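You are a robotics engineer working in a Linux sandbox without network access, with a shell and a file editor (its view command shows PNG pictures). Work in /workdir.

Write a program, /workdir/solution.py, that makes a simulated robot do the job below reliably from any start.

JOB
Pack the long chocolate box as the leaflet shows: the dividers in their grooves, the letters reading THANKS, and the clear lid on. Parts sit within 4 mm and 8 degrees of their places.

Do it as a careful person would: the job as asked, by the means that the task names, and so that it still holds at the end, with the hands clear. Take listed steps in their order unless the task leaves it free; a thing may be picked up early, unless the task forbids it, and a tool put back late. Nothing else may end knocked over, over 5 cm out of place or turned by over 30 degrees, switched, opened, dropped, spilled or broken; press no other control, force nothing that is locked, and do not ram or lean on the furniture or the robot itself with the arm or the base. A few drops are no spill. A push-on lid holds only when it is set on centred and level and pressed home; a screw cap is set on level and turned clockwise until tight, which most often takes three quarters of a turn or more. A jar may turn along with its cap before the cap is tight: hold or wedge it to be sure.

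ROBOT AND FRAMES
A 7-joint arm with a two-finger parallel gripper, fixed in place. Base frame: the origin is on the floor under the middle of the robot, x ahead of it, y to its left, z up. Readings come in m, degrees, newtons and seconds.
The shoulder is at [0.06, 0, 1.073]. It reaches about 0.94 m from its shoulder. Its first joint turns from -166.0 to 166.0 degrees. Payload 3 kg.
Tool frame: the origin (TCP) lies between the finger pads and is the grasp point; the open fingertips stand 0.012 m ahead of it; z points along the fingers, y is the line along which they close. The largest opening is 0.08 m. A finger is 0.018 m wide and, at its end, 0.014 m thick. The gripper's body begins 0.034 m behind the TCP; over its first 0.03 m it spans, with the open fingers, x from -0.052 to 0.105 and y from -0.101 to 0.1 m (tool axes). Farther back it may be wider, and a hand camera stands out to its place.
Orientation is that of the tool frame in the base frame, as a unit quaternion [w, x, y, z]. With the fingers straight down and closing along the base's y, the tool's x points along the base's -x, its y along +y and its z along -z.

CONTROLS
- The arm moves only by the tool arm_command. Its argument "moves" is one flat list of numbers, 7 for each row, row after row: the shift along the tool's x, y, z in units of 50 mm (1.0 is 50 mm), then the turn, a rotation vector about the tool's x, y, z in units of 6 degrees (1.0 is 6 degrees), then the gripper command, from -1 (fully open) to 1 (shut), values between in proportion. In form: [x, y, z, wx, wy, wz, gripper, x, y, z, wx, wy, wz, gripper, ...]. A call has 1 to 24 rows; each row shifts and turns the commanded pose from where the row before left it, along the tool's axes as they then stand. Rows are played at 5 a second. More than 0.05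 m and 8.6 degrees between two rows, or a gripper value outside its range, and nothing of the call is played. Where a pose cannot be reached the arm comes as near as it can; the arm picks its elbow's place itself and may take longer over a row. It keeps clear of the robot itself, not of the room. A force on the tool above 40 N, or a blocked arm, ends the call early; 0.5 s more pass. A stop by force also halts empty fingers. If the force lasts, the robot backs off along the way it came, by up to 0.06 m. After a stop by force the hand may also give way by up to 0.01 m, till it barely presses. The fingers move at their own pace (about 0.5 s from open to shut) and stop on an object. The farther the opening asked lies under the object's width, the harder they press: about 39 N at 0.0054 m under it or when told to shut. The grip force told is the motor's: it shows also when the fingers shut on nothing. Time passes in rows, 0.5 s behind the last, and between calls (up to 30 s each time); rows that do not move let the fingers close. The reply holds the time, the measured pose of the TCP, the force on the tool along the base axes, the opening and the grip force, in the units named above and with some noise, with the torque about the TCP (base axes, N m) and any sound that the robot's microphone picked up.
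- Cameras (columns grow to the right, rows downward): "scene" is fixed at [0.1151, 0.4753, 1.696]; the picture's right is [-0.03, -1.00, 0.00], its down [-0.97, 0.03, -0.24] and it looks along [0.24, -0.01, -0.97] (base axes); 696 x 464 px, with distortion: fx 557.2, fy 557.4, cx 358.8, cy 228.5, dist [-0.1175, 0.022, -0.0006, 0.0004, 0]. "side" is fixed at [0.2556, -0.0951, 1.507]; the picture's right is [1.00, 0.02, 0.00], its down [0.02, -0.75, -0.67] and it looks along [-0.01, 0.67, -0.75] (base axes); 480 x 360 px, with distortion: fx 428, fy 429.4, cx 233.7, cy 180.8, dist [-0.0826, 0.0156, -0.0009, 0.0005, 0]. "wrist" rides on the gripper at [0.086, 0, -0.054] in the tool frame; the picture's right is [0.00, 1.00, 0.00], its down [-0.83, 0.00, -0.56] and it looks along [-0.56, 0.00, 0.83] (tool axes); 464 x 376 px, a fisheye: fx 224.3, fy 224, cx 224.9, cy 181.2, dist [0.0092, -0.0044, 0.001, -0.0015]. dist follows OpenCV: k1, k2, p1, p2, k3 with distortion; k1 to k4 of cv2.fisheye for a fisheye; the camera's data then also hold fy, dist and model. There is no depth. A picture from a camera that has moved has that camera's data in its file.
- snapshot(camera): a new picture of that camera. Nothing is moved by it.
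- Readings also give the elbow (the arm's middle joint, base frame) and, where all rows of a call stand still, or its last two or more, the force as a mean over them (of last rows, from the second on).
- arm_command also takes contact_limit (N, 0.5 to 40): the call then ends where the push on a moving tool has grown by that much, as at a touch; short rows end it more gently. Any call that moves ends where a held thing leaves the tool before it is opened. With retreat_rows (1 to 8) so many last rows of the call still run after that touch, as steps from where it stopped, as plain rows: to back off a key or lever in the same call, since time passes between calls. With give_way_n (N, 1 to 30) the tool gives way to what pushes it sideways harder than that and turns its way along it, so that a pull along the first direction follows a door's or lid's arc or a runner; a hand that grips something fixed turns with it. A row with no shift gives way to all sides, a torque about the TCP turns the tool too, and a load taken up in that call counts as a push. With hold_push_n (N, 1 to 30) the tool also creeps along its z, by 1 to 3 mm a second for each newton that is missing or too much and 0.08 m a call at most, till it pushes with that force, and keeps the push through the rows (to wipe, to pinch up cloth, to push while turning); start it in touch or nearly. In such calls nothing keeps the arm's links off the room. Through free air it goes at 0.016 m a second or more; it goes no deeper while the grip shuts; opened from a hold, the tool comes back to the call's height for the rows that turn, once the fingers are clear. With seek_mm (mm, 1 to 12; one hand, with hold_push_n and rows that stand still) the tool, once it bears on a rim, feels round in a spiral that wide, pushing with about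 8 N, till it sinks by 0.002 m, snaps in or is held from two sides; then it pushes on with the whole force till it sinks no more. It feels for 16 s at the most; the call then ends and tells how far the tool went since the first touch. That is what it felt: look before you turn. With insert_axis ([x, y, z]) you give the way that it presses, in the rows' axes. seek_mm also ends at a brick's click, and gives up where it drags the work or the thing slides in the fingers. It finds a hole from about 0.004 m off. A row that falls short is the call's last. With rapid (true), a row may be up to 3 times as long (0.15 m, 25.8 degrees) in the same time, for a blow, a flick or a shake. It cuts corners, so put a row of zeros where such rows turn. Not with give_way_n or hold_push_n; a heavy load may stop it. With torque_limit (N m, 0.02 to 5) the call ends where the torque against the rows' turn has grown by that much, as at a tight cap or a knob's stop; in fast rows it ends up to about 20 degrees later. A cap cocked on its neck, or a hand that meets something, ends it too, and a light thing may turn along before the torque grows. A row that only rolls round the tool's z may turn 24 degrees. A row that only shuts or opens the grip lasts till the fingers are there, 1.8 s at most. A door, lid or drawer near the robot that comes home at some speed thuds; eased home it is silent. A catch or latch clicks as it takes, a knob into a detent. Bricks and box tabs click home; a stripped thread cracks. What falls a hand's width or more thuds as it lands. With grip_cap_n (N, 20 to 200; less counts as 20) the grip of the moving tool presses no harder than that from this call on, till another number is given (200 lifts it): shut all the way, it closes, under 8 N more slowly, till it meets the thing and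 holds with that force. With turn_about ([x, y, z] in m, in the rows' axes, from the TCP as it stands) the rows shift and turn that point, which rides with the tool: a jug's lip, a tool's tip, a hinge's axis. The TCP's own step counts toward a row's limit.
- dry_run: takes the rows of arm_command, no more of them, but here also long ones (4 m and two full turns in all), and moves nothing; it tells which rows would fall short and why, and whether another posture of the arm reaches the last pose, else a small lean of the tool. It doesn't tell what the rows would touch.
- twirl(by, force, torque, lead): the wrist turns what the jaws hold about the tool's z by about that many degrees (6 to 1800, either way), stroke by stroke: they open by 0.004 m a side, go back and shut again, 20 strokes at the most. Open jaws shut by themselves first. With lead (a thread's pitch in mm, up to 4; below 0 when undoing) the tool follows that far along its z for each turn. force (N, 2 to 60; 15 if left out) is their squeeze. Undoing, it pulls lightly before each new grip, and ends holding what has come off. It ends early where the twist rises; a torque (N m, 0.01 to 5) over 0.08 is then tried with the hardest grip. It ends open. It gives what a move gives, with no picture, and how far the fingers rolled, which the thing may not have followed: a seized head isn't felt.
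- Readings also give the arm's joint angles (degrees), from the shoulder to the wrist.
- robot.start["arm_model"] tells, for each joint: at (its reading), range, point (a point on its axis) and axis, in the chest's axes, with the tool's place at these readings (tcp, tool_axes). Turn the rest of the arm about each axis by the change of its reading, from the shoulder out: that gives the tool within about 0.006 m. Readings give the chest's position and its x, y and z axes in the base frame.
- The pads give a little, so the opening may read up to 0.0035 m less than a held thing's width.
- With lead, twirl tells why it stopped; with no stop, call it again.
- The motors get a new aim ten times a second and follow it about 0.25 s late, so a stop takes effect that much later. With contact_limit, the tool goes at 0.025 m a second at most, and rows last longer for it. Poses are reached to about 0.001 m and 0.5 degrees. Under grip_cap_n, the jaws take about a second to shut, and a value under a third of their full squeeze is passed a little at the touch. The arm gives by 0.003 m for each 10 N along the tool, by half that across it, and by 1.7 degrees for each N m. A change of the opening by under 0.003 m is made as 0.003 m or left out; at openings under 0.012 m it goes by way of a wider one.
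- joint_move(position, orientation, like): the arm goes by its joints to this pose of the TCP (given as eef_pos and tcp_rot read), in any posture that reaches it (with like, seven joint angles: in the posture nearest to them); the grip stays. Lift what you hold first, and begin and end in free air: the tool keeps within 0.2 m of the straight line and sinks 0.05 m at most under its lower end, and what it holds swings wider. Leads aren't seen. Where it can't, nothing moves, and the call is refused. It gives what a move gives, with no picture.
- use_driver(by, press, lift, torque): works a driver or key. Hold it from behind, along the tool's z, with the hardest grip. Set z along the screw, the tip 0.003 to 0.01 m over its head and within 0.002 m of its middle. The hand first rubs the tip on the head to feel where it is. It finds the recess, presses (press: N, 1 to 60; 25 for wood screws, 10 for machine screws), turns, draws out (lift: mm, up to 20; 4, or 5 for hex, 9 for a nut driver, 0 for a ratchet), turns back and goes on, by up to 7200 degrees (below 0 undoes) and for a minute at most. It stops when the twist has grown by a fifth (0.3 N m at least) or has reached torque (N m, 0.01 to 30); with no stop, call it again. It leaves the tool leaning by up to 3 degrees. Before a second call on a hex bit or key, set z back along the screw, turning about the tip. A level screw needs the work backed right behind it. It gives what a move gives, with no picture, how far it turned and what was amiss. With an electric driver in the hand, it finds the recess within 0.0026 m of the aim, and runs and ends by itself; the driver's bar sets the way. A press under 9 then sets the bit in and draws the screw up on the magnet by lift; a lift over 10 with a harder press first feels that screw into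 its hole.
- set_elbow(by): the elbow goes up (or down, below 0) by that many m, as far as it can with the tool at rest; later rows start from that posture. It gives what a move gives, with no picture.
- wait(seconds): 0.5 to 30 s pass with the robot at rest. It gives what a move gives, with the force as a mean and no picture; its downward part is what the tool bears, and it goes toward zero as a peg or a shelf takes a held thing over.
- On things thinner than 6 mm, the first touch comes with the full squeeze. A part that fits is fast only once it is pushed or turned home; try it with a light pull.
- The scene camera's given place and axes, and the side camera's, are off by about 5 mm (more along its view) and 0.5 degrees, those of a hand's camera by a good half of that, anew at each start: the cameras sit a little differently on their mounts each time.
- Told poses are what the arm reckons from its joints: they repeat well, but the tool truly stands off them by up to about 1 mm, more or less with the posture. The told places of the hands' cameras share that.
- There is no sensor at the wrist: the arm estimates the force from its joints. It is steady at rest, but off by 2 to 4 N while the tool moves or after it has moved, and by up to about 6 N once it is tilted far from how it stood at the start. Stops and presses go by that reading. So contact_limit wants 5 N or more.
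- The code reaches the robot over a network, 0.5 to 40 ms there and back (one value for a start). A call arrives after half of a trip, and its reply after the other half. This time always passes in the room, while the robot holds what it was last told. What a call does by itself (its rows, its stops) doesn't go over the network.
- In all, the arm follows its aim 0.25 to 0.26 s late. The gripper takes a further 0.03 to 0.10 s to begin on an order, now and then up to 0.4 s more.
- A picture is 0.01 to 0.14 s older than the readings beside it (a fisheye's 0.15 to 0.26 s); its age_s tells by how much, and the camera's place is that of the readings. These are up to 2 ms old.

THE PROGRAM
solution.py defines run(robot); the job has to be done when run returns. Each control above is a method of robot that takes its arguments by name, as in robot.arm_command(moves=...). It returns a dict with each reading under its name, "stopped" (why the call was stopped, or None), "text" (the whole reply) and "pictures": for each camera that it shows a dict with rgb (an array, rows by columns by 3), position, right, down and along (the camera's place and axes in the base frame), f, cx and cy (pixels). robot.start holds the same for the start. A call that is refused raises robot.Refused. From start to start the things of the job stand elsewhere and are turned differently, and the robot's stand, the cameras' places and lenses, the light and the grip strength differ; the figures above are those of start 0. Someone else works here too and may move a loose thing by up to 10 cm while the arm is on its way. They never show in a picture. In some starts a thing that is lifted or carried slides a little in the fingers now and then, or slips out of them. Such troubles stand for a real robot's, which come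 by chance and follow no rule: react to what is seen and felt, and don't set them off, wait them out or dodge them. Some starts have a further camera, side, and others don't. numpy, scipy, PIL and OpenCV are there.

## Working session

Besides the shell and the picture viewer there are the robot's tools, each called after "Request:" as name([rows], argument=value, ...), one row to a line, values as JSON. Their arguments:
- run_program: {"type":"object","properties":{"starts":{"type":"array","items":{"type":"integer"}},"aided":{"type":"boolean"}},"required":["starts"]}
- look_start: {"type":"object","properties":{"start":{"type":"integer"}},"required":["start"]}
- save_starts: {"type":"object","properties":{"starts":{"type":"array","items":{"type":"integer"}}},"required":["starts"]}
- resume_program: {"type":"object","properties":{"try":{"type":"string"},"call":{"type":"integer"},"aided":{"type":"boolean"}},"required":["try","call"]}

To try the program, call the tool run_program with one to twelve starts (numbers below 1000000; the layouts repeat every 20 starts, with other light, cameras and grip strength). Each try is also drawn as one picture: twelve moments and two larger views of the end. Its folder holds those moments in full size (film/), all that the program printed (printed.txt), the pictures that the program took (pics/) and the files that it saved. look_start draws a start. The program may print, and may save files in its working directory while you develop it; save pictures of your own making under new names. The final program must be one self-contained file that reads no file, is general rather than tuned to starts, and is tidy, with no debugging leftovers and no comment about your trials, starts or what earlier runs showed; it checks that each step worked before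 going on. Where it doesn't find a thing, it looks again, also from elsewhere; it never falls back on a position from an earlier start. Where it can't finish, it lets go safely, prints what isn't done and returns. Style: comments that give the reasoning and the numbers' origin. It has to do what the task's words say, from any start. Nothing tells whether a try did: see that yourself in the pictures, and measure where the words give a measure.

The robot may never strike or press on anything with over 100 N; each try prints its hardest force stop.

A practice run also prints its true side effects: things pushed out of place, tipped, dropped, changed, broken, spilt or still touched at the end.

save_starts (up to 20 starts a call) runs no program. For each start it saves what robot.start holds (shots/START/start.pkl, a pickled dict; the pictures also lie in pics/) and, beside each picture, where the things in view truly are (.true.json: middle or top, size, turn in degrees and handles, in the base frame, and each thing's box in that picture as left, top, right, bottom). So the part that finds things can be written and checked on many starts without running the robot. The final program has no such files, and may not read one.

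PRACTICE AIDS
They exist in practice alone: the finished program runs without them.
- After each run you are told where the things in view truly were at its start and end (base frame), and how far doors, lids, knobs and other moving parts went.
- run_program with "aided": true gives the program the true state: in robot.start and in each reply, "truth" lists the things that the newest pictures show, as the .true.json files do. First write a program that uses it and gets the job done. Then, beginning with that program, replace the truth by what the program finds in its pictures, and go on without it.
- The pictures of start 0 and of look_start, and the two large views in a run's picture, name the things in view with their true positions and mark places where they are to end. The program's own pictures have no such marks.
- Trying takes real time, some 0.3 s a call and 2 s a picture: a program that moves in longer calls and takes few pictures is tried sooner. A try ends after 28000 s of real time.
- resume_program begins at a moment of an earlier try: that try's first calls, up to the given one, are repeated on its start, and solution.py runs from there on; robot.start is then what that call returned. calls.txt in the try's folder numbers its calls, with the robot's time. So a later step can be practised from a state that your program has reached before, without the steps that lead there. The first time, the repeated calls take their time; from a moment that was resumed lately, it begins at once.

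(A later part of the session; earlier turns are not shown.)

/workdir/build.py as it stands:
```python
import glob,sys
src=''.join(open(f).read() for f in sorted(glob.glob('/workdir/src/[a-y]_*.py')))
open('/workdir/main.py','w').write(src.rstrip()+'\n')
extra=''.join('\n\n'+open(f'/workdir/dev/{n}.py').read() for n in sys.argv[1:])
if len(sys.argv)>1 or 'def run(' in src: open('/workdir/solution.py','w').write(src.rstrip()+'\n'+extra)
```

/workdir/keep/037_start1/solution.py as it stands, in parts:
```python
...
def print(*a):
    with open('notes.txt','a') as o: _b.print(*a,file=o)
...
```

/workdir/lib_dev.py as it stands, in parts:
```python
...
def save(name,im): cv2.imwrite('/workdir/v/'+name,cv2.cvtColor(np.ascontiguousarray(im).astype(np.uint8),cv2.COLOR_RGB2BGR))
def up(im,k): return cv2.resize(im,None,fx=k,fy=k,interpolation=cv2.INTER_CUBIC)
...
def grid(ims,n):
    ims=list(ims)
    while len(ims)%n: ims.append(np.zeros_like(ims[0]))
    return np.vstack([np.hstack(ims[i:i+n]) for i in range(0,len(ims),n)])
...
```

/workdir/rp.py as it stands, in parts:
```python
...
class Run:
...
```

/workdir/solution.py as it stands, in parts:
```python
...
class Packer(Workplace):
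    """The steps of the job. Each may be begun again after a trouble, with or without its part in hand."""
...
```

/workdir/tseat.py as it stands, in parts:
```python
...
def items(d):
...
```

Request:
run_program(starts=[530,531,532,533,534,535,536,537,538,539,545,549])

```text
start 530: the program ran to its end; ended at 452 s after 377 calls; force stops 0; side effects: none; picture: runs/077_start530/film.png
truly, at the start (base frame, m): long chocolate box middle [0.343, 0.461, 0.729], turned 138.0 degrees; card divider middle [0.195, 0.625, 0.743], turned -51.0 degrees; card divider middle [0.223, 0.647, 0.743], turned -51.0 degrees; card divider middle [0.251, 0.67, 0.743], turned -51.0 degrees; card divider middle [0.279, 0.693, 0.743], turned -51.0 degrees; card divider middle [0.306, 0.715, 0.743], turned -51.0 degrees; pink letter chocolate middle [0.616, 0.371, 0.74], turned 111.0 degrees; yellow letter chocolate middle [0.359, 0.315, 0.732], turned -71.0 degrees; green letter chocolate middle [0.541, 0.43, 0.74], turned 53.0 degrees; blue letter chocolate middle [0.45, 0.24, 0.732], turned -27.0 degrees; orange letter chocolate middle [0.513, 0.36, 0.74], turned 16.0 degrees; purple letter chocolate middle [0.294, 0.361, 0.732], turned -76.0 degrees; clear chocolate box lid middle [0.432, 0.567, 0.736], turned -37.0 degrees; divider rack middle [0.251, 0.67, 0.729], turned -51.0 degrees
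truly, at the end (base frame, m): long chocolate box middle [0.35, 0.464, 0.729], turned 139.0 degrees; card divider middle [0.296, 0.511, 0.737], turned -131.0 degrees; card divider middle [0.322, 0.487, 0.737], turned -131.0 degrees; card divider middle [0.35, 0.464, 0.737], turned -131.0 degrees; card divider middle [0.376, 0.441, 0.737], turned -131.0 degrees; card divider middle [0.403, 0.417, 0.737], turned -131.0 degrees; pink letter chocolate middle [0.283, 0.522, 0.736], turned -41.0 degrees; yellow letter chocolate middle [0.31, 0.498, 0.736], turned -41.0 degrees; green letter chocolate middle [0.337, 0.476, 0.736], turned -41.0 degrees; blue letter chocolate middle [0.363, 0.453, 0.736], turned -41.0 degrees; orange letter chocolate middle [0.39, 0.429, 0.736], turned -41.0 degrees; purple letter chocolate middle [0.417, 0.405, 0.736], turned -41.0 degrees; clear chocolate box lid middle [0.349, 0.464, 0.74], turned -41.0 degrees; setting board middle [0.546, 0.349, 0.724], turned -42.0 degrees; divider rack middle [0.246, 0.669, 0.729], turned -52.0 degrees; chocolate leaflet middle [0.592, 0.671, 0.853], turned -46.0 degrees
Trouble: the divider did not go in.
The box is packed.

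start 531: the program ran to its end; ended at 444 s after 378 calls; force stops 0; side effects: none; picture: runs/077_start531/film.png
truly, at the start (base frame, m): long chocolate box middle [0.29, 0.528, 0.729], turned -44.0 degrees; card divider middle [0.059, 0.622, 0.743], turned -43.0 degrees; card divider middle [0.084, 0.649, 0.743], turned -43.0 degrees; card divider middle [0.108, 0.675, 0.743], turned -43.0 degrees; card divider middle [0.133, 0.701, 0.743], turned -43.0 degrees; card divider middle [0.157, 0.728, 0.743], turned -43.0 degrees; pink letter chocolate middle [0.5, 0.456, 0.74], turned -106.0 degrees; yellow letter chocolate middle [0.331, 0.333, 0.736], turned 139.0 degrees; green letter chocolate middle [0.276, 0.37, 0.732], turned -172.0 degrees; blue letter chocolate middle [0.13, 0.488, 0.732], turned 33.0 degrees; orange letter chocolate middle [0.519, 0.385, 0.74], turned 117.0 degrees; purple letter chocolate middle [0.182, 0.413, 0.732], turned 10.0 degrees; clear chocolate box lid middle [0.325, 0.624, 0.736], turned -42.0 degrees; setting board middle [0.449, 0.373, 0.724], turned -51.0 degrees; sealed wafer carton middle [0.754, 0.165, 0.791], turned -59.0 degrees
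truly, at the end (base frame, m): long chocolate box middle [0.293, 0.528, 0.729], turned -43.0 degrees; card divider middle [0.241, 0.577, 0.737], turned -133.0 degrees; card divider middle [0.268, 0.553, 0.737], turned -133.0 degrees; card divider middle [0.294, 0.528, 0.737], turned -133.0 degrees; card divider middle [0.319, 0.504, 0.737], turned -133.0 degrees; card divider middle [0.346, 0.48, 0.737], turned -133.0 degrees; pink letter chocolate middle [0.229, 0.589, 0.736], turned -42.0 degrees; yellow letter chocolate middle [0.256, 0.564, 0.736], turned 138.0 degrees; green letter chocolate middle [0.281, 0.54, 0.736], turned -43.0 degrees; blue letter chocolate middle [0.306, 0.516, 0.736], turned -42.0 degrees; orange letter chocolate middle [0.333, 0.492, 0.736], turned -43.0 degrees; purple letter chocolate middle [0.358, 0.468, 0.736], turned -44.0 degrees; clear chocolate box lid middle [0.293, 0.528, 0.74], turned -43.0 degrees; setting board middle [0.449, 0.373, 0.724], turned -51.0 degrees; divider rack middle [0.107, 0.674, 0.729], turned -43.0 degrees; chocolate leaflet middle [0.401, 0.782, 0.853], turned -44.0 degrees
truly, parts that move: top small-parts cabinet drawer slides from 0 (shut) to 315 (open) mm: 0 at the start, 0 to 0 on the way, 0 at the end
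The box is packed.

start 532: the program ran to its end; ended at 556 s after 453 calls; force stops 0; side effects: none; picture: runs/077_start532/film.png
truly, at the start (base frame, m): long chocolate box middle [0.074, 0.728, 0.729], turned 55.0 degrees; card divider middle [0.17, 0.562, 0.743], turned -50.0 degrees; card divider middle [0.198, 0.585, 0.743], turned -50.0 degrees; card divider middle [0.225, 0.608, 0.743], turned -50.0 degrees; card divider middle [0.253, 0.631, 0.743], turned -50.0 degrees; card divider middle [0.281, 0.654, 0.743], turned -50.0 degrees; pink letter chocolate middle [0.385, 0.306, 0.737], turned 157.0 degrees; yellow letter chocolate middle [0.4, 0.242, 0.732], turned -116.0 degrees; green letter chocolate middle [0.649, 0.467, 0.732], turned -34.0 degrees; blue letter chocolate middle [0.406, 0.398, 0.732], turned -84.0 degrees; orange letter chocolate middle [0.31, 0.55, 0.732], turned -122.0 degrees; purple letter chocolate middle [0.361, 0.438, 0.732], turned -47.0 degrees; clear chocolate box lid middle [0.442, 0.612, 0.736], turned -45.0 degrees; peach wrapping sheet middle [-0.279, 0.562, 0.62], its own corners [[-0.456, 0.562, 0.62], [-0.279, 0.385, 0.62], [-0.103, 0.562, 0.62], [-0.279, 0.739, 0.62]], 100% lying open; top small-parts cabinet drawer middle [-0.221, 0.504, 0.537], slid to 0.0 (shut 0.0, open 0.315); divider rack middle [0.225, 0.608, 0.729], turned -50.0 degrees
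truly, at the end (base frame, m): long chocolate box middle [0.075, 0.728, 0.729], turned 54.0 degrees; card divider middle [0.117, 0.786, 0.737], turned -36.0 degrees; card divider middle [0.096, 0.757, 0.737], turned -36.0 degrees; card divider middle [0.075, 0.728, 0.737], turned -36.0 degrees; card divider middle [0.054, 0.699, 0.737], turned -36.0 degrees; card divider middle [0.033, 0.67, 0.737], turned -36.0 degrees; pink letter chocolate middle [0.127, 0.8, 0.736], turned -126.0 degrees; yellow letter chocolate middle [0.105, 0.771, 0.736], turned -126.0 degrees; green letter chocolate middle [0.085, 0.742, 0.736], turned -127.0 degrees; blue letter chocolate middle [0.064, 0.713, 0.736], turned -126.0 degrees; orange letter chocolate middle [0.043, 0.685, 0.736], turned -126.0 degrees; purple letter chocolate middle [0.023, 0.657, 0.736], turned 54.0 degrees; clear chocolate box lid middle [0.075, 0.727, 0.74], turned 54.0 degrees; divider rack middle [0.226, 0.609, 0.729], turned -50.0 degrees; peach wrapping sheet middle [-0.279, 0.562, 0.62], its own corners [[-0.456, 0.562, 0.62], [-0.279, 0.385, 0.62], [-0.103, 0.562, 0.62], [-0.279, 0.739, 0.62]], 100% lying open
truly, parts that move: top small-parts cabinet drawer slides from 0 (shut) to 315 (open) mm: 0 at the start, 0 to 0 on the way, 0 at the end
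Trouble: the part slipped out of the fingers.
The box is packed.

start 533: the program ran to its end; ended at 546 s after 450 calls; force stops 0; side effects: none; picture: runs/077_start533/film.png
truly, at the start (base frame, m): long chocolate box middle [0.288, 0.37, 0.729], turned -121.0 degrees; card divider middle [0.106, 0.584, 0.743], turned -8.0 degrees; card divider middle [0.111, 0.62, 0.743], turned -8.0 degrees; card divider middle [0.116, 0.656, 0.743], turned -8.0 degrees; card divider middle [0.122, 0.691, 0.743], turned -8.0 degrees; card divider middle [0.127, 0.727, 0.743], turned -8.0 degrees; pink letter chocolate middle [0.206, 0.437, 0.732], turned 16.0 degrees; yellow letter chocolate middle [0.483, 0.401, 0.74], turned -105.0 degrees; green letter chocolate middle [0.299, 0.201, 0.732], turned 27.0 degrees; blue letter chocolate middle [0.627, 0.438, 0.732], turned -83.0 degrees; orange letter chocolate middle [0.365, 0.183, 0.732], turned 58.0 degrees; purple letter chocolate middle [0.212, 0.51, 0.732], turned 18.0 degrees; clear chocolate box lid middle [0.348, 0.552, 0.736], turned -49.0 degrees; divider rack middle [0.116, 0.656, 0.729], turned -8.0 degrees
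truly, at the end (base frame, m): long chocolate box middle [0.285, 0.369, 0.729], turned -122.0 degrees; card divider middle [0.323, 0.43, 0.737], turned -32.0 degrees; card divider middle [0.304, 0.399, 0.737], turned -32.0 degrees; card divider middle [0.285, 0.369, 0.737], turned -32.0 degrees; card divider middle [0.266, 0.339, 0.737], turned -32.0 degrees; card divider middle [0.247, 0.309, 0.737], turned -32.0 degrees; pink letter chocolate middle [0.332, 0.445, 0.736], turned -123.0 degrees; yellow letter chocolate middle [0.314, 0.415, 0.736], turned -122.0 degrees; green letter chocolate middle [0.294, 0.385, 0.736], turned -123.0 degrees; blue letter chocolate middle [0.275, 0.354, 0.736], turned -122.0 degrees; orange letter chocolate middle [0.257, 0.324, 0.736], turned -122.0 degrees; purple letter chocolate middle [0.237, 0.294, 0.736], turned 57.0 degrees; clear chocolate box lid middle [0.285, 0.37, 0.74], turned -122.0 degrees; setting board middle [0.451, 0.3, 0.724], turned -46.0 degrees; divider rack middle [0.116, 0.653, 0.729], turned -8.0 degrees; chocolate leaflet middle [0.462, 0.655, 0.853], turned -46.0 degrees
Trouble: the part slipped out of the fingers.
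Trouble: the K did not go in.
The box is packed.

start 534: the program ran to its end; ended at 106 s after 75 calls; force stops 0; side effects: none; picture: runs/077_start534/film.png
truly, at the start (base frame, m): long chocolate box middle [0.32, 0.639, 0.729], turned 123.0 degrees; card divider middle [0.103, 0.727, 0.743], turned -57.0 degrees; card divider middle [0.133, 0.747, 0.743], turned -57.0 degrees; card divider middle [0.163, 0.767, 0.743], turned -57.0 degrees; card divider middle [0.193, 0.786, 0.743], turned -57.0 degrees; card divider middle [0.223, 0.806, 0.743], turned -57.0 degrees; pink letter chocolate middle [0.611, 0.508, 0.732], turned 105.0 degrees; yellow letter chocolate middle [0.192, 0.58, 0.732], turned 107.0 degrees; green letter chocolate middle [0.39, 0.399, 0.739], turned -14.0 degrees; blue letter chocolate middle [0.25, 0.484, 0.732], turned -56.0 degrees; orange letter chocolate middle [0.304, 0.422, 0.732], turned -168.0 degrees; purple letter chocolate middle [0.475, 0.561, 0.732], turned -2.0 degrees; clear chocolate box lid middle [0.428, 0.698, 0.736], turned -46.0 degrees
truly, at the end (base frame, m): long chocolate box middle [0.32, 0.639, 0.729], turned 123.0 degrees; card divider middle [0.336, 0.738, 0.739], turned 122.0 degrees; card divider middle [0.133, 0.747, 0.743], turned -57.0 degrees; card divider middle [0.163, 0.767, 0.743], turned -57.0 degrees; card divider middle [0.193, 0.786, 0.743], turned -57.0 degrees; card divider middle [0.223, 0.806, 0.743], turned -57.0 degrees; pink letter chocolate middle [0.611, 0.508, 0.732], turned 105.0 degrees; yellow letter chocolate middle [0.192, 0.58, 0.732], turned 107.0 degrees; green letter chocolate middle [0.39, 0.399, 0.739], turned -14.0 degrees; blue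 letter chocolate middle [0.25, 0.484, 0.732], turned -56.0 degrees; orange letter chocolate middle [0.304, 0.422, 0.732], turned -168.0 degrees; purple letter chocolate middle [0.475, 0.561, 0.732], turned -2.0 degrees; clear chocolate box lid middle [0.428, 0.698, 0.736], turned -46.0 degrees; divider rack middle [0.163, 0.767, 0.729], turned -57.0 degrees; chocolate leaflet middle [0.51, 0.82, 0.853], turned -44.0 degrees; setting board middle [0.502, 0.439, 0.724], turned -45.0 degrees
Trouble: the part slipped out of the fingers.
Trouble: there is no free way to set the divider down.
Trouble: there is no free way to set the divider down.
Trouble: there is no free way to set the divider down.
Trouble: there is no free way to set the divider down.
Trouble: there is no free way to set the divider down.
Trouble: there is no free way to set the divider down.
Trouble: there is no free way to set the divider down.
Trouble: there is no free way to set the divider down.
Trouble: there is no free way to set the divider down.
Not done: divider 1, divider 2, divider 3, divider 4, divider 5, the letter T, the letter H, the letter A, the letter N, the letter K, the letter S, the lid.

start 535: the program ran to its end; ended at 511 s after 420 calls; force stops 0; side effects: none; picture: runs/077_start535/film.png
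truly, at the start (base frame, m): long chocolate box middle [0.297, 0.354, 0.729], turned 139.0 degrees; card divider middle [0.144, 0.644, 0.743], turned -32.0 degrees; card divider middle [0.162, 0.675, 0.743], turned -32.0 degrees; card divider middle [0.181, 0.706, 0.743], turned -32.0 degrees; card divider middle [0.2, 0.736, 0.743], turned -32.0 degrees; card divider middle [0.219, 0.767, 0.743], turned -32.0 degrees; pink letter chocolate middle [0.35, 0.494, 0.732], turned 130.0 degrees; yellow letter chocolate middle [0.349, 0.57, 0.732], turned 109.0 degrees; green letter chocolate middle [0.249, 0.516, 0.732], turned 123.0 degrees; blue letter chocolate middle [0.251, 0.601, 0.732], turned -30.0 degrees; orange letter chocolate middle [0.168, 0.527, 0.732], turned 174.0 degrees; purple letter chocolate middle [0.529, 0.424, 0.74], turned -137.0 degrees; clear chocolate box lid middle [0.411, 0.639, 0.736], turned -42.0 degrees; setting board middle [0.48, 0.395, 0.724], turned -42.0 degrees; divider rack middle [0.181, 0.706, 0.729], turned -32.0 degrees
truly, at the end (base frame, m): long chocolate box middle [0.299, 0.355, 0.729], turned 140.0 degrees; card divider middle [0.244, 0.401, 0.737], turned -130.0 degrees; card divider middle [0.272, 0.378, 0.737], turned -130.0 degrees; card divider middle [0.299, 0.356, 0.737], turned -130.0 degrees; card divider middle [0.326, 0.332, 0.737], turned -130.0 degrees; card divider middle [0.353, 0.309, 0.737], turned -130.0 degrees; pink letter chocolate middle [0.23, 0.412, 0.736], turned -40.0 degrees; yellow letter chocolate middle [0.258, 0.39, 0.736], turned 141.0 degrees; green letter chocolate middle [0.285, 0.366, 0.736], turned -39.0 degrees; blue letter chocolate middle [0.313, 0.344, 0.736], turned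 -40.0 degrees; orange letter chocolate middle [0.34, 0.321, 0.736], turned -40.0 degrees; purple letter chocolate middle [0.367, 0.298, 0.736], turned -40.0 degrees; clear chocolate box lid middle [0.298, 0.356, 0.74], turned -40.0 degrees; setting board middle [0.48, 0.395, 0.724], turned -42.0 degrees; divider rack middle [0.179, 0.701, 0.729], turned -32.0 degrees
Trouble: the divider did not go in.
The box is packed.

start 536: the program ran to its end; ended at 457 s after 380 calls; force stops 0; side effects: none; picture: runs/077_start536/film.png
truly, at the start (base frame, m): long chocolate box middle [0.401, -0.257, 0.729], turned -136.0 degrees; card divider middle [0.458, 0.023, 0.743], turned -144.0 degrees; card divider middle [0.479, -0.006, 0.743], turned -144.0 degrees; card divider middle [0.5, -0.035, 0.743], turned -144.0 degrees; card divider middle [0.521, -0.064, 0.743], turned -144.0 degrees; card divider middle [0.542, -0.094, 0.743], turned -144.0 degrees; pink letter chocolate middle [0.176, -0.271, 0.732], turned -7.0 degrees; yellow letter chocolate middle [0.321, -0.239, 0.732], turned -98.0 degrees; green letter chocolate middle [0.226, -0.228, 0.732], turned -35.0 degrees; blue letter chocolate middle [0.347, -0.518, 0.732], turned 13.0 degrees; orange letter chocolate middle [0.403, -0.352, 0.732], turned 140.0 degrees; purple letter chocolate middle [0.334, -0.125, 0.732], turned -16.0 degrees; clear chocolate box lid middle [0.505, -0.334, 0.736], turned -134.0 degrees; setting board middle [0.262, -0.396, 0.724], turned -135.0 degrees
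truly, at the end (base frame, m): long chocolate box middle [0.402, -0.26, 0.729], turned -135.0 degrees; card divider middle [0.453, -0.21, 0.737], turned 135.0 degrees; card divider middle [0.428, -0.234, 0.737], turned 134.0 degrees; card divider middle [0.377, -0.284, 0.737], turned 135.0 degrees; card divider middle [0.351, -0.31, 0.737], turned 134.0 degrees; pink letter chocolate middle [0.465, -0.197, 0.736], turned -135.0 degrees; yellow letter chocolate middle [0.44, -0.223, 0.736], turned -135.0 degrees; green letter chocolate middle [0.414, -0.247, 0.736], turned -135.0 degrees; blue letter chocolate middle [0.39, -0.272, 0.736], turned 45.0 degrees; orange letter chocolate middle [0.364, -0.298, 0.736], turned -135.0 degrees; purple letter chocolate middle [0.338, -0.322, 0.736], turned 45.0 degrees; clear chocolate box lid middle [0.402, -0.259, 0.74], turned -135.0 degrees; setting board middle [0.262, -0.396, 0.724], turned -135.0 degrees; divider rack middle [0.499, -0.034, 0.729], turned -144.0 degrees; chocolate leaflet middle [0.593, -0.471, 0.853], turned -135.0 degrees
truly, parts that move: top small-parts cabinet drawer slides from 0 (shut) to 315 (open) mm: 0 at the start, 0 to 0 on the way, 0 at the end
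The box is packed.

start 537: the program ran to its end; ended at 477 s after 398 calls; force stops 0; side effects: none; picture: runs/077_start537/film.png
truly, at the start (base frame, m): long chocolate box middle [0.375, 0.427, 0.729], turned 52.0 degrees; card divider middle [0.158, 0.615, 0.743], turned -77.0 degrees; card divider middle [0.193, 0.624, 0.743], turned -77.0 degrees; card divider middle [0.228, 0.632, 0.743], turned -77.0 degrees; card divider middle [0.263, 0.64, 0.743], turned -77.0 degrees; card divider middle [0.298, 0.648, 0.743], turned -77.0 degrees; pink letter chocolate middle [0.472, 0.329, 0.74], turned 0.0 degrees; yellow letter chocolate middle [0.435, 0.232, 0.732], turned 124.0 degrees; green letter chocolate middle [0.361, 0.539, 0.732], turned 117.0 degrees; blue letter chocolate middle [0.664, 0.438, 0.732], turned -121.0 degrees; orange letter chocolate middle [0.611, 0.47, 0.732], turned -17.0 degrees; purple letter chocolate middle [0.267, 0.489, 0.732], turned -144.0 degrees; clear chocolate box lid middle [0.442, 0.612, 0.736], turned -45.0 degrees; setting board middle [0.502, 0.368, 0.724], turned -45.0 degrees
truly, at the end (base frame, m): long chocolate box middle [0.371, 0.427, 0.729], turned 51.0 degrees; card divider middle [0.416, 0.483, 0.737], turned -39.0 degrees; card divider middle [0.393, 0.455, 0.737], turned -39.0 degrees; card divider middle [0.371, 0.427, 0.737], turned -39.0 degrees; card divider middle [0.349, 0.399, 0.737], turned -39.0 degrees; card divider middle [0.327, 0.372, 0.737], turned -38.0 degrees; pink letter chocolate middle [0.427, 0.496, 0.736], turned -129.0 degrees; yellow letter chocolate middle [0.404, 0.469, 0.736], turned 51.0 degrees; green letter chocolate middle [0.382,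 0.441, 0.736], turned -129.0 degrees; blue letter chocolate middle [0.36, 0.413, 0.736], turned -129.0 degrees; orange letter chocolate middle [0.337, 0.385, 0.736], turned -129.0 degrees; purple letter chocolate middle [0.315, 0.357, 0.736], turned -129.0 degrees; clear chocolate box lid middle [0.371, 0.428, 0.74], turned -129.0 degrees; divider rack middle [0.227, 0.631, 0.729], turned -77.0 degrees; setting board middle [0.502, 0.368, 0.724], turned -45.0 degrees; chocolate leaflet middle [0.566, 0.707, 0.853], turned -45.0 degrees
The box is packed.

start 538: the program ran to its end; ended at 477 s after 410 calls; force stops 0; side effects: none; picture: runs/077_start538/film.png
truly, at the start (base frame, m): long chocolate box middle [0.331, 0.426, 0.729], turned -160.0 degrees; card divider middle [0.135, 0.627, 0.743], turned -33.0 degrees; card divider middle [0.155, 0.657, 0.743], turned -33.0 degrees; card divider middle [0.175, 0.688, 0.743], turned -33.0 degrees; card divider middle [0.194, 0.718, 0.743], turned -33.0 degrees; card divider middle [0.214, 0.748, 0.743], turned -33.0 degrees; pink letter chocolate middle [0.253, 0.291, 0.732], turned -20.0 degrees; yellow letter chocolate middle [0.63, 0.448, 0.732], turned 160.0 degrees; green letter chocolate middle [0.368, 0.217, 0.732], turned -112.0 degrees; blue letter chocolate middle [0.191, 0.46, 0.732], turned 106.0 degrees; orange letter chocolate middle [0.593, 0.409, 0.732], turned -129.0 degrees; purple letter chocolate middle [0.476, 0.231, 0.737], turned -44.0 degrees; clear chocolate box lid middle [0.407, 0.576, 0.736], turned -45.0 degrees; divider rack middle [0.175, 0.688, 0.729], turned -33.0 degrees; peach wrapping sheet middle [-0.315, 0.527, 0.62], its own corners [[-0.491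, 0.527, 0.62], [-0.315, 0.35, 0.62], [-0.138, 0.527, 0.62], [-0.315, 0.704, 0.62]], 100% lying open
truly, at the end (base frame, m): long chocolate box middle [0.333, 0.427, 0.729], turned -158.0 degrees; card divider middle [0.267, 0.401, 0.737], turned -68.0 degrees; card divider middle [0.3, 0.413, 0.737], turned -68.0 degrees; card divider middle [0.333, 0.427, 0.737], turned -69.0 degrees; card divider middle [0.366, 0.44, 0.737], turned -68.0 degrees; card divider middle [0.399, 0.453, 0.737], turned -68.0 degrees; pink letter chocolate middle [0.251, 0.395, 0.736], turned 22.0 degrees; yellow letter chocolate middle [0.283, 0.407, 0.736], turned 21.0 degrees; green letter chocolate middle [0.317, 0.42, 0.736], turned 21.0 degrees; blue letter chocolate middle [0.349, 0.433, 0.736], turned 21.0 degrees; orange letter chocolate middle [0.382, 0.446, 0.736], turned 22.0 degrees; purple letter chocolate middle [0.416, 0.46, 0.736], turned 21.0 degrees; clear chocolate box lid middle [0.333, 0.427, 0.74], turned 22.0 degrees; setting board middle [0.467, 0.332, 0.724], turned -45.0 degrees; divider rack middle [0.174, 0.687, 0.729], turned -33.0 degrees; chocolate leaflet middle [0.503, 0.686, 0.853], turned -47.0 degrees
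Trouble: the divider did not go in.
Trouble: the lid is not to be seen.
The box is packed.

start 539: the program ran to its end; ended at 436 s after 359 calls; force stops 0; side effects: none; picture: runs/077_start539/film.png
truly, at the start (base frame, m): long chocolate box middle [0.507, 0.18, 0.729], turned -90.0 degrees; card divider middle [0.494, 0.387, 0.743], turned -96.0 degrees; card divider middle [0.53, 0.383, 0.743], turned -96.0 degrees; card divider middle [0.565, 0.379, 0.743], turned -96.0 degrees; card divider middle [0.601, 0.375, 0.743], turned -96.0 degrees; card divider middle [0.637, 0.371, 0.743], turned -96.0 degrees; pink letter chocolate middle [0.435, 0.057, 0.732], turned 101.0 degrees; yellow letter chocolate middle [0.427, 0.254, 0.732], turned 167.0 degrees; green letter chocolate middle [0.639, -0.129, 0.739], turned -136.0 degrees; blue letter chocolate middle [0.612, 0.27, 0.732], turned 36.0 degrees; orange letter chocolate middle [0.588, 0.128, 0.732], turned -164.0 degrees; purple letter chocolate middle [0.583, 0.061, 0.732], turned -176.0 degrees; clear chocolate box lid middle [0.693, 0.173, 0.736], turned -90.0 degrees; setting board middle [0.55, -0.062, 0.724], turned -87.0 degrees; chocolate leaflet middle [0.843, 0.158, 0.853], turned -91.0 degrees
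truly, at the end (base frame, m): long chocolate box middle [0.51, 0.178, 0.729], turned -90.0 degrees; card divider middle [0.51, 0.249, 0.737], turned -180.0 degrees; card divider middle [0.51, 0.214, 0.737], turned -180.0 degrees; card divider middle [0.51, 0.143, 0.737], turned -180.0 degrees; card divider middle [0.51, 0.107, 0.737], turned -180.0 degrees; pink letter chocolate middle [0.51, 0.268, 0.736], turned -89.0 degrees; yellow letter chocolate middle [0.51, 0.233, 0.736], turned 91.0 degrees; green letter chocolate middle [0.51, 0.196, 0.736], turned -89.0 degrees; blue letter chocolate middle [0.511, 0.161, 0.736], turned 91.0 degrees; orange letter chocolate middle [0.511, 0.124, 0.736], turned -89.0 degrees; purple letter chocolate middle [0.51, 0.089, 0.736], turned -89.0 degrees; clear chocolate box lid middle [0.51, 0.179, 0.74], turned -89.0 degrees; divider rack middle [0.565, 0.379, 0.729], turned -96.0 degrees; setting board middle [0.55, -0.062, 0.724], turned -87.0 degrees; chocolate leaflet middle [0.843, 0.158, 0.853], turned -91.0 degrees
truly, parts that move: top small-parts cabinet drawer slides from 0 (shut) to 315 (open) mm: 0 at the start, 0 to 0 on the way, 0 at the end
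The box is packed.

start 545: the program ran to its end; ended at 436 s after 377 calls; force stops 0; side effects: none; picture: runs/077_start545/film.png
truly, at the start (base frame, m): long chocolate box middle [0.394, -0.182, 0.729], turned -65.0 degrees; card divider middle [0.523, -0.041, 0.743], turned -149.0 degrees; card divider middle [0.541, -0.072, 0.743], turned -149.0 degrees; card divider middle [0.56, -0.102, 0.743], turned -149.0 degrees; card divider middle [0.579, -0.133, 0.743], turned -149.0 degrees; card divider middle [0.598, -0.164, 0.743], turned -149.0 degrees; pink letter chocolate middle [0.151, -0.29, 0.732], turned -153.0 degrees; yellow letter chocolate middle [0.177, -0.229, 0.732], turned -4.0 degrees; green letter chocolate middle [0.271, -0.244, 0.732], turned 60.0 degrees; blue letter chocolate middle [0.38, -0.494, 0.732], turned -7.0 degrees; orange letter chocolate middle [0.217, -0.464, 0.736], turned -140.0 degrees; purple letter chocolate middle [0.394, -0.327, 0.732], turned 138.0 degrees; clear chocolate box lid middle [0.505, -0.32, 0.736], turned -131.0 degrees; chocolate leaflet middle [0.618, -0.443, 0.853], turned -135.0 degrees; divider rack middle [0.56, -0.102, 0.729], turned -149.0 degrees; setting board middle [0.256, -0.391, 0.724], turned -134.0 degrees
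truly, at the end (base frame, m): long chocolate box middle [0.399, -0.182, 0.729], turned -65.0 degrees; card divider middle [0.368, -0.117, 0.737], turned -155.0 degrees; card divider middle [0.384, -0.149, 0.737], turned -154.0 degrees; card divider middle [0.4, -0.182, 0.737], turned -155.0 degrees; card divider middle [0.415, -0.214, 0.737], turned -154.0 degrees; card divider middle [0.43, -0.246, 0.737], turned -155.0 degrees; pink letter chocolate middle [0.361, -0.102, 0.736], turned -65.0 degrees; yellow letter chocolate middle [0.376, -0.133, 0.736], turned 116.0 degrees; green letter chocolate middle [0.392, -0.166, 0.736], turned -64.0 degrees; blue letter chocolate middle [0.406, -0.197, 0.736], turned 116.0 degrees; orange letter chocolate middle [0.422, -0.23, 0.736], turned -65.0 degrees; purple letter chocolate middle [0.438, -0.261, 0.736], turned 114.0 degrees; clear chocolate box lid middle [0.399, -0.181, 0.74], turned -64.0 degrees; divider rack middle [0.561, -0.104, 0.729], turned -148.0 degrees; chocolate leaflet middle [0.618, -0.443, 0.853], turned -135.0 degrees; setting board middle [0.256, -0.39, 0.724], turned -134.0 degrees
truly, parts that move: top small-parts cabinet drawer slides from 0 (shut) to 315 (open) mm: 0 at the start, 0 to 0 on the way, 0 at the end
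The box is packed.

start 549: the program ran to its end; ended at 553 s after 458 calls; force stops 1, the hardest at 40 N; side effects: none; picture: runs/077_start549/film.png
truly, at the start (base frame, m): long chocolate box middle [0.254, 0.562, 0.729], turned -51.0 degrees; card divider middle [0.021, 0.622, 0.743], turned -61.0 degrees; card divider middle [0.052, 0.639, 0.743], turned -61.0 degrees; card divider middle [0.084, 0.656, 0.743], turned -61.0 degrees; card divider middle [0.115, 0.674, 0.743], turned -61.0 degrees; card divider middle [0.147, 0.691, 0.743], turned -61.0 degrees; pink letter chocolate middle [0.631, 0.562, 0.732], turned 58.0 degrees; yellow letter chocolate middle [0.15, 0.459, 0.732], turned -134.0 degrees; green letter chocolate middle [0.484, 0.472, 0.74], turned 132.0 degrees; blue letter chocolate middle [0.277, 0.319, 0.732], turned 69.0 degrees; orange letter chocolate middle [0.231, 0.389, 0.732], turned 27.0 degrees; purple letter chocolate middle [0.441, 0.443, 0.74], turned 95.0 degrees; clear chocolate box lid middle [0.315, 0.629, 0.736], turned -40.0 degrees; setting board middle [0.452, 0.378, 0.724], turned -52.0 degrees; sealed wafer carton middle [0.754, 0.165, 0.791], turned -59.0 degrees
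truly, at the end (base frame, m): long chocolate box middle [0.257, 0.564, 0.729], turned -39.0 degrees; card divider middle [0.202, 0.608, 0.737], turned -128.0 degrees; card divider middle [0.23, 0.586, 0.737], turned -129.0 degrees; card divider middle [0.257, 0.564, 0.737], turned -129.0 degrees; card divider middle [0.285, 0.542, 0.737], turned -129.0 degrees; card divider middle [0.313, 0.519, 0.737], turned -129.0 degrees; pink letter chocolate middle [0.188, 0.62, 0.736], turned -38.0 degrees; yellow letter chocolate middle [0.216, 0.598, 0.736], turned -39.0 degrees; green letter chocolate middle [0.244, 0.575, 0.736], turned -38.0 degrees; blue letter chocolate middle [0.272, 0.553, 0.736], turned 142.0 degrees; orange letter chocolate middle [0.298, 0.532, 0.736], turned -39.0 degrees; purple letter chocolate middle [0.327, 0.509, 0.736], turned 141.0 degrees; clear chocolate box lid middle [0.257, 0.564, 0.74], turned -39.0 degrees; divider rack middle [0.083, 0.656, 0.729], turned -61.0 degrees; setting board middle [0.452, 0.378, 0.724], turned -52.0 degrees; chocolate leaflet middle [0.406, 0.767, 0.853], turned -49.0 degrees
truly, parts that move: top small-parts cabinet drawer slides from 0 (shut) to 315 (open) mm: 0 at the start, 0 to 0 on the way, 0 at the end
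Trouble: there is no way to move the lid.
Trouble: the arm stopped: stopped in row 12: the force on the tool passed its limit at 40 N (the readings are from after the stop); the commanded pose is now the measured one.
The box is packed.
```

```bash
cd /workdir && cp solution.py solution_run077.py && cat > t2.py <<'EOF'
from rp import *
import sys
r=Run(sys.argv[1]); n=len(r.P); print(n)
a,b=int(sys.argv[2]),int(sys.argv[3]); k=float(sys.argv[4]) if len(sys.argv)>4 else 1
ims=[]
for i in range(a%n,(b-1)%n+1):
    im=up(r.P[i]['rgb'],k).copy(); cv2.putText(im,str(i),(4,16),0,.55,(255,255,0),1); ims.append(im)
save('b.png',grid(ims,int(4/k)))
EOF
python t2.py 077_start534 -12 0; awk '{printf "%s:%s:%s ",$1,$2,substr($4,1,3)}' runs/077_start534/calls.txt; sed -n 1822,1948p solution.py
```

```text
18
1:0.9:arm 2:3.6:joi 3:3.6:dry 4:6.3:arm 5:6.4:sna 6:6.4:dry 7:8.3:arm 8:8.4:sna 9:8.4:dry 10:10.3:arm 11:10.3:sna 12:12.3:dry 13:15.0:arm 14:15.0:sna 15:15.1:dry 16:18.8:arm 17:18.8:sna 18:18.9:dry 19:22.6:arm 20:22.6:sna 21:22.6:dry 22:26.4:arm 23:26.4:sna 24:35.9:arm 25:35.9:dry 26:39.0:arm 27:39.0:sna 28:40.4:arm 29:42.1:arm 30:44.0:arm 31:45.3:arm 32:45.3:dry 33:48.5:arm 34:48.5:sna 35:48.6:dry 36:49.7:arm 37:50.8:arm 38:51.9:arm 39:53.2:arm 40:53.2:dry 41:54.4:arm 42:54.4:sna 43:54.4:dry 44:55.5:arm 45:55.6:sna 46:55.6:dry 47:57.1:arm 48:57.1:sna 49:57.2:dry 50:58.9:arm 51:58.9:sna 52:67.1:dry 53:69.1:arm 54:69.1:sna 55:69.1:dry 56:70.6:arm 57:70.7:sna 58:70.7:dry 59:73.2:arm 60:73.2:sna 61:73.3:dry 62:74.4:arm 63:74.4:sna 64:86.1:arm 65:86.2:dry 66:89.9:arm 67:91.0:arm 68:92.7:arm 69:94.8:arm 70:96.1:arm 71:101.0:arm 72:102.1:arm 73:103.5:arm 74:104.6:arm 75:105.7:arm     def go_and_pick(self, name, part, hold, opening, grazing=False):
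        self.arm.set_opening(opening)
        self.go([hover(part @ hold)])
        self.pick(name, part, hold, grazing)
        self.lift()

    def take(self, name, part, hold):
        """Shut the fingers; they have to stop on the part's width, less the 3.5 mm that the pads may
        give. A part that is taken by its corners may turn till its faces meet the pads."""
        arm, opening = self.arm, self.arm.opening
        least = 2 * half_size(name)[np.abs(hold[:3, 1]) > 0.45].min()
        arm.set_opening(0)
        if not max(least - 3.5, EMPTY) < arm.width < span(name, hold) + 1.5:
            self.release(opening)
            raise Trouble(f'the fingers did not get the {name}')
        # The pads bring the part to their middle and square to themselves.
        planned, measured = inv(hold), inv(arm.tool) @ part
        self.held, self.grip = name, shift(*(measured - planned)[:3, 3] * (1, 0, 1)) @ planned
        self.hold, self.origin, self.jolted = hold, part, False
        self.parts.pop(name, None)

    def lift(self):
        self.arm.move(hover(self.arm.tool), stride=15)

    def release(self, opening):
        self.arm.set_opening(opening)
        self.held = None
        self.lift()

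    def lower(self, wheres):
        """Carry the held part to the first of these poses that there is a way to, the last bit
        gently and only till it touches; returns that pose."""
        for where in wheres:
            tool = where @ inv(self.grip)
            with suppress(NoWay):
                self.go([hover(tool)])
                self.arm.move(raised(tool, 14))
                self.arm.move(tool, stride=3, touch=TOUCH)
                return where
        raise NoWay(f'there is no free way to set the {self.held} down')

    def set_down(self, wheres, opening):
        self.parts[self.held] = self.lower(wheres)
        self.release(opening)

    def check_grip(self, view, x=1.2, z=2.5):
        """Measure the held part again, given how far it may have slid along the pads in x and z.
        Unless it is jolted, it only slides down. Returns whether it showed clearly."""
        view, guess = copy.copy(view), view.tool @ self.grip
        sigma = (x, 0.5, z, 0.2, 0.7, 0.4)
        view.hand = [] if self.held == 'divider' else view.hand[:len(hand_blocks(0))]
        if self.held == 'lid':
            where, share = fit_lid(view, guess, sigma)
        elif self.held == 'divider':    # its one corner can't tell a turn from a slide
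            where, share = fit_held_card(view, guess, np.multiply(sigma, (0.5, 1, 1, 1, 0, 1)))
        else:                           # from one guess alone, a stroke may be taken for its neighbour
            sigma = np.multiply(sigma, (1, 1, 1, 1, 4, 1) if self.jolted else (0.25, 1, 1, 1, 0.5, 1))
            where, share = best_of(fit(letter_model(self.held), [view], raised(guess, -slide), sigma)
                                   for slide in (0, 4, 8))
        if share < (0.8 if self.held == 'divider' else 0.55):
            return False
        self.grip = inv(view.tool) @ where
        return True

    def insert(self, kind, place_in, either_way, opening, ends=ENDS):
        """Put the held part into its place, which `place_in` gives for a pose of the box, and let go."""
        arm, place = self.arm, place_in(self.parts['box'])
        ways = [way for way in both_ways(place)[:1 + either_way] if self.can_put(kind, way, self.grip, opening)]
        if not ways:
            raise Cramped(self.held)
        place = min(ways, key=lambda way: effort(arm.tool, way @ inv(self.grip)))
        for aside in (0, 25, -25):      # another background may show the held part better
            view = self.look_over(place @ inv(self.grip), aside)
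            place = nearest_way(place_in(self.refit('box', view)), place)
            if self.check_grip(view):
                break
        end = next((end for end in ends if self.can_put(kind, place, self.grip, opening, ends=[end])
                    and arm.accepts(way_in(kind, place, self.grip, end, self.parts['box']))), None)
        if end is None:
            raise Trouble(f'the arm cannot tip the {self.held} into its place')
        over = way_in(kind, place, self.grip, end, self.parts['box'])[0]
        arm.move(raised(over, max(CARRY_HEIGHT - over[2, 3], 10)), raised(over, 10))
        arm.move(raised(over, 2))
        # From here the box is seen as the part was, so that the errors of the camera's mount cancel.
        place = nearest_way(place_in(self.refit('box', self.look())), place)
        way = way_in(kind, place, self.grip, end, self.parts['box'])
        if kind == 'letter':        # the fingertips have to stay over the rim
            tips = apply(way[-1], finger_points(opening))[:, 2].min() - self.parts['box'][2, 3]
            way[-1] = raised(way[-1], max(RIM + 1 - tips, 0))
        if not arm.move(*way, stride=2, touch=TOUCH) and distance(arm.tool, way[-1]) > 2.5:
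            self.jolted = True
            self.lift()
            raise Trouble(f'the {self.held} did not go in')
        self.release(opening)
        # The box has gone along with the nudge.
        self.parts['box'] = levelled(shift(*(way[-1] @ self.grip - place)[:2, 3]) @ self.parts['box'])

    def shows(self, model, place_in, least):
        """Whether the part that was just let go shows in its place, from one side or the other."""
        tool = self.arm.tool
        for aside in (35, -35):
            view = self.look_over(raised(tool, -20), aside)
            box = self.refit('box', view)
            where, share = fit(model, [view], place_in(box), (1.2, 1.2, 1.2, 2, 2, 1.5), BOX.at(box), 5)
            if share > least and in_place(where, place_in(box)):
                return True
        return False

    def needs_redoing(self, label, shown):
        """A part that doesn't show in its place is put in anew, but only once: the doubt may be the camera's."""
        redo = not shown and label not in self.doubts
        (self.doubts.discard if shown else self.doubts.add)(label)
        return redo

    def take_out(self, name, place):
        """Take the last part out again, as it was let go. The step then has to begin anew."""
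        origin, self.parts[name] = self.origin, place
        hold = min((shift(z=2) @ way @ self.hold for way in both_ways(np.eye(4))),
                   key=lambda hold: effort(self.arm.tool, place @ hold))
        self.go([hover(place @ hold)])
        self.pick(name, place, hold)
        self.origin = origin
        self.lift()
        raise Trouble(f'the {name} did not show in its place')

    # -- sliding
```

View /workdir/v/b.png

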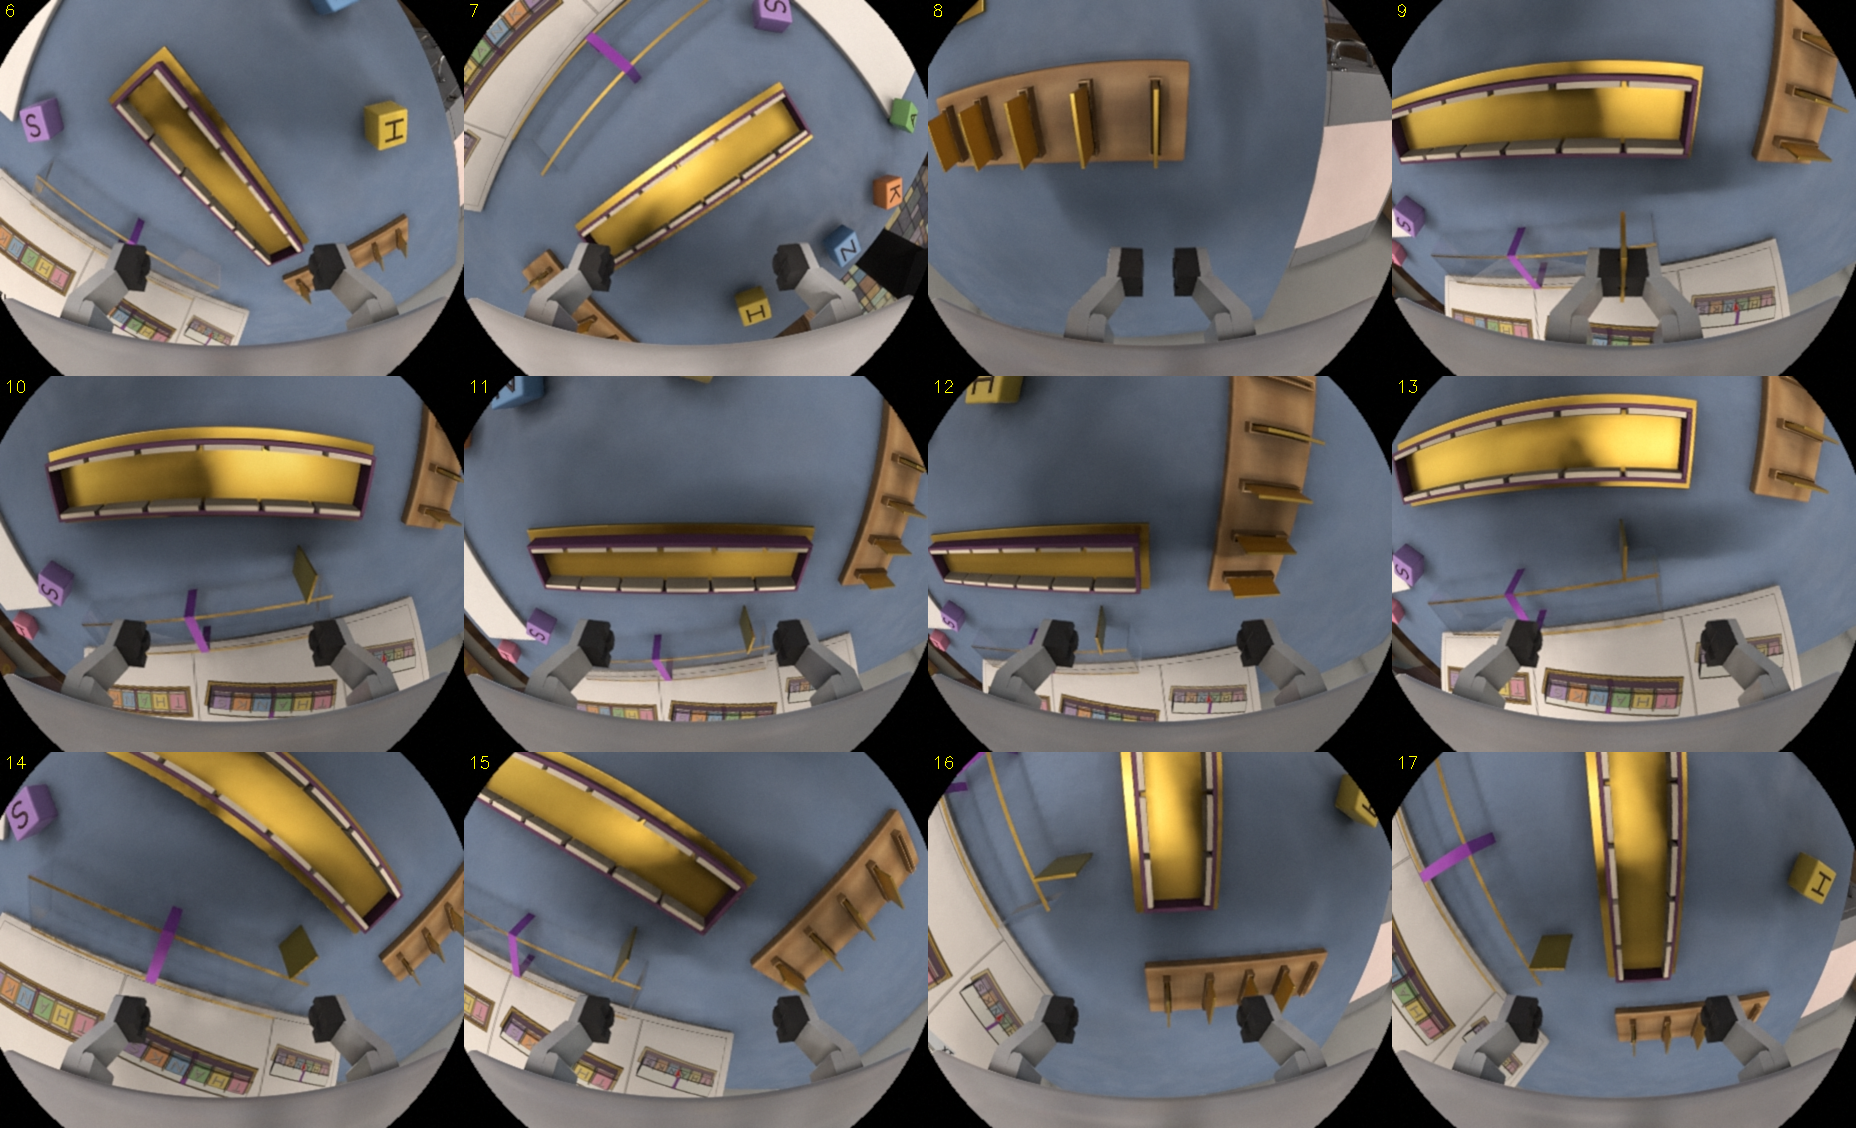

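View /workdir/runs/077_start534/film.png

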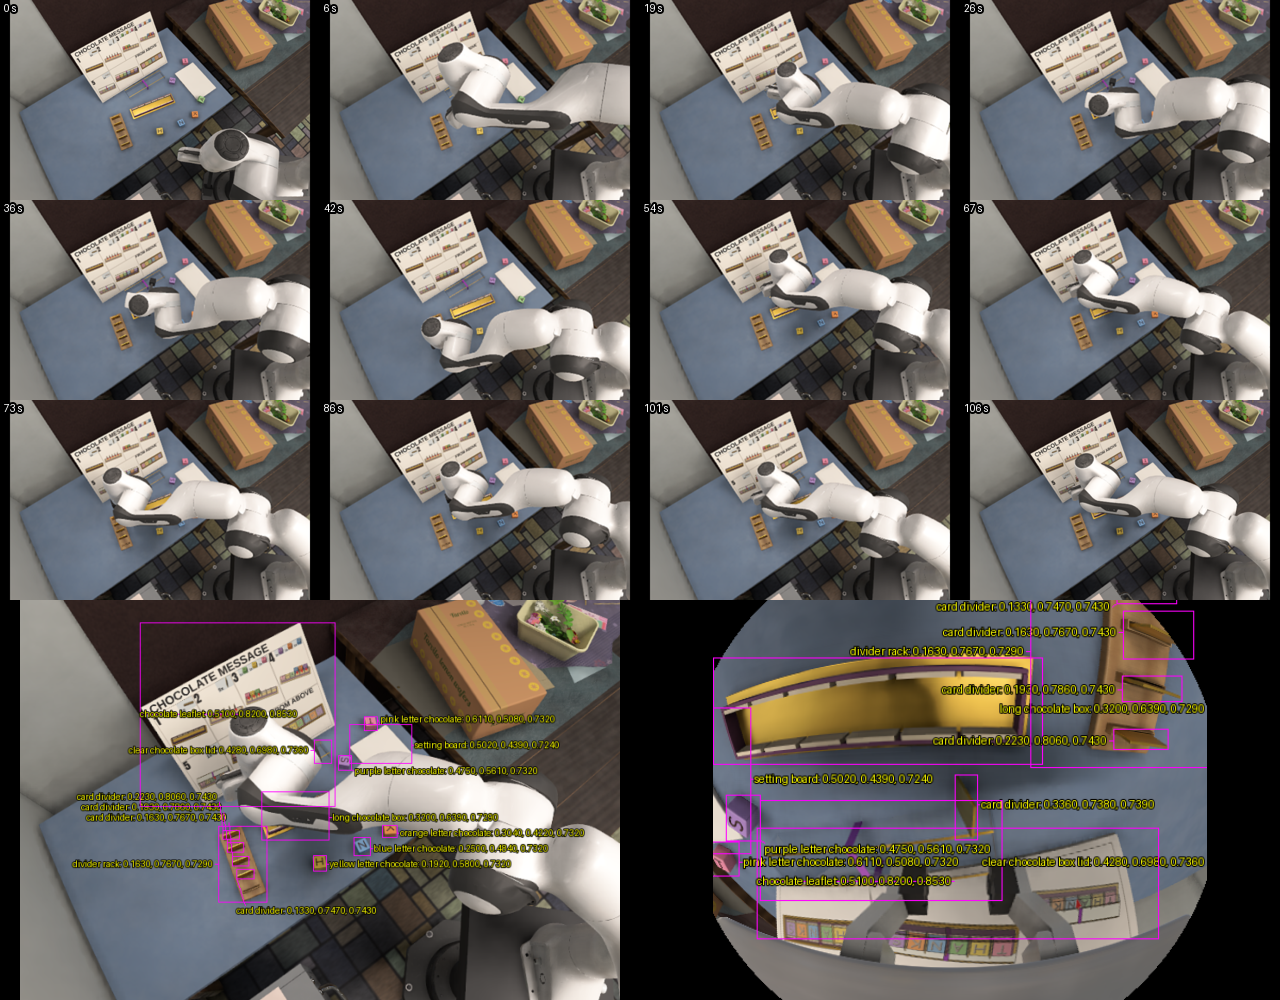

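```bash
cd /workdir && grep -n "^def polar_way" -A16 solution.py; cat > dev/dump.py <<'EOF'
_rec=Packer.recover
_DU=[]
def recover(self,trouble):
    d={k:v for k,v in self.__dict__.items() if k not in ('robot','arm','table','parts')}
    _DU.append(dict(_cp.deepcopy(d),parts=dict(self.parts),bare=self.table and self.table.bare,tool=self.arm.tool,opening=self.arm.opening,call=_CALL[0],what=str(trouble)))
    _pk.dump(_DU,open('troubles.pkl','wb'))
    return _rec(self,trouble)
Packer.recover=recover
EOF
python build.py log lidlog dump; cat mkres.py
```

```text
1099:def polar_way(corners):
1100-    """Poses from corner to corner, given as by polar(), in steps of some 60 mm or 20 degrees."""
1101-    way = []
1102-    for a, b in zip(np.array(corners), np.array(corners[1:])):
1103-        units = np.abs(b - a) * (1 / 60, a[0] / 57.3 / 60, 1 / 120, 1 / 21, 1 / 15, 1 / 15)
1104-        count = int(np.ceil(np.linalg.norm(units) - 0.02))
1105-        way += [from_polar(*(a + (b - a) * (i + 1) / count)) for i in range(count)]
1106-    return way
1107-
1108-
1109-def wrist_of(tool):
1110-    """The wrist's centre: 207 mm behind the TCP and 88 mm off the tool's axis, on the robot's side."""
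1111-    behind = apply(tool, (0, 0, -207))
1112-    inward = SHOULDER - behind
1113-    inward -= tool[:3, 2] * (inward @ tool[:3, 2])
1114-    return behind + 88 * inward / np.linalg.norm(inward)
1115-
import sys,pickle,glob,base64,zlib
s=pickle.load(open(glob.glob(f'/workdir/runs/{sys.argv[1]}*')[0]+'/state.pkl','rb'))[int(sys.argv[2])]
print(s['call'],s['what'])
open('dev/res.py','w').write(f'''import base64 as _b,zlib as _z
_S=_pk.loads(_z.decompress(_b.b64decode({base64.b64encode(zlib.compress(pickle.dumps(s)))!r})))
def _run(robot):
    import types
    st=dict(robot.start); st['pictures']=dict(scene=dict(position=[0,0,2],along=[0,0,-1])); robot.start=st
    p=Packer(robot); p.arm.twisted=False; p.arm.opening=p.arm.width
    p.parts.update(_S['parts'])
    for k in ('grooves','cells','slots','mount','centre'): setattr(p,k,_S[k])
    t=p.table=Table.__new__(Table); t.chart=Chart([],p.centre); t.bare=_S['bare']; t.clearing=ndimage.distance_transform_edt(t.bare)*2.5; t.sides=ConvexHull(t.chart.xy[t.bare]).equations
    def once(): del p.survey
    p.survey=once
    print('UNDONE',p.pack())
''')
```

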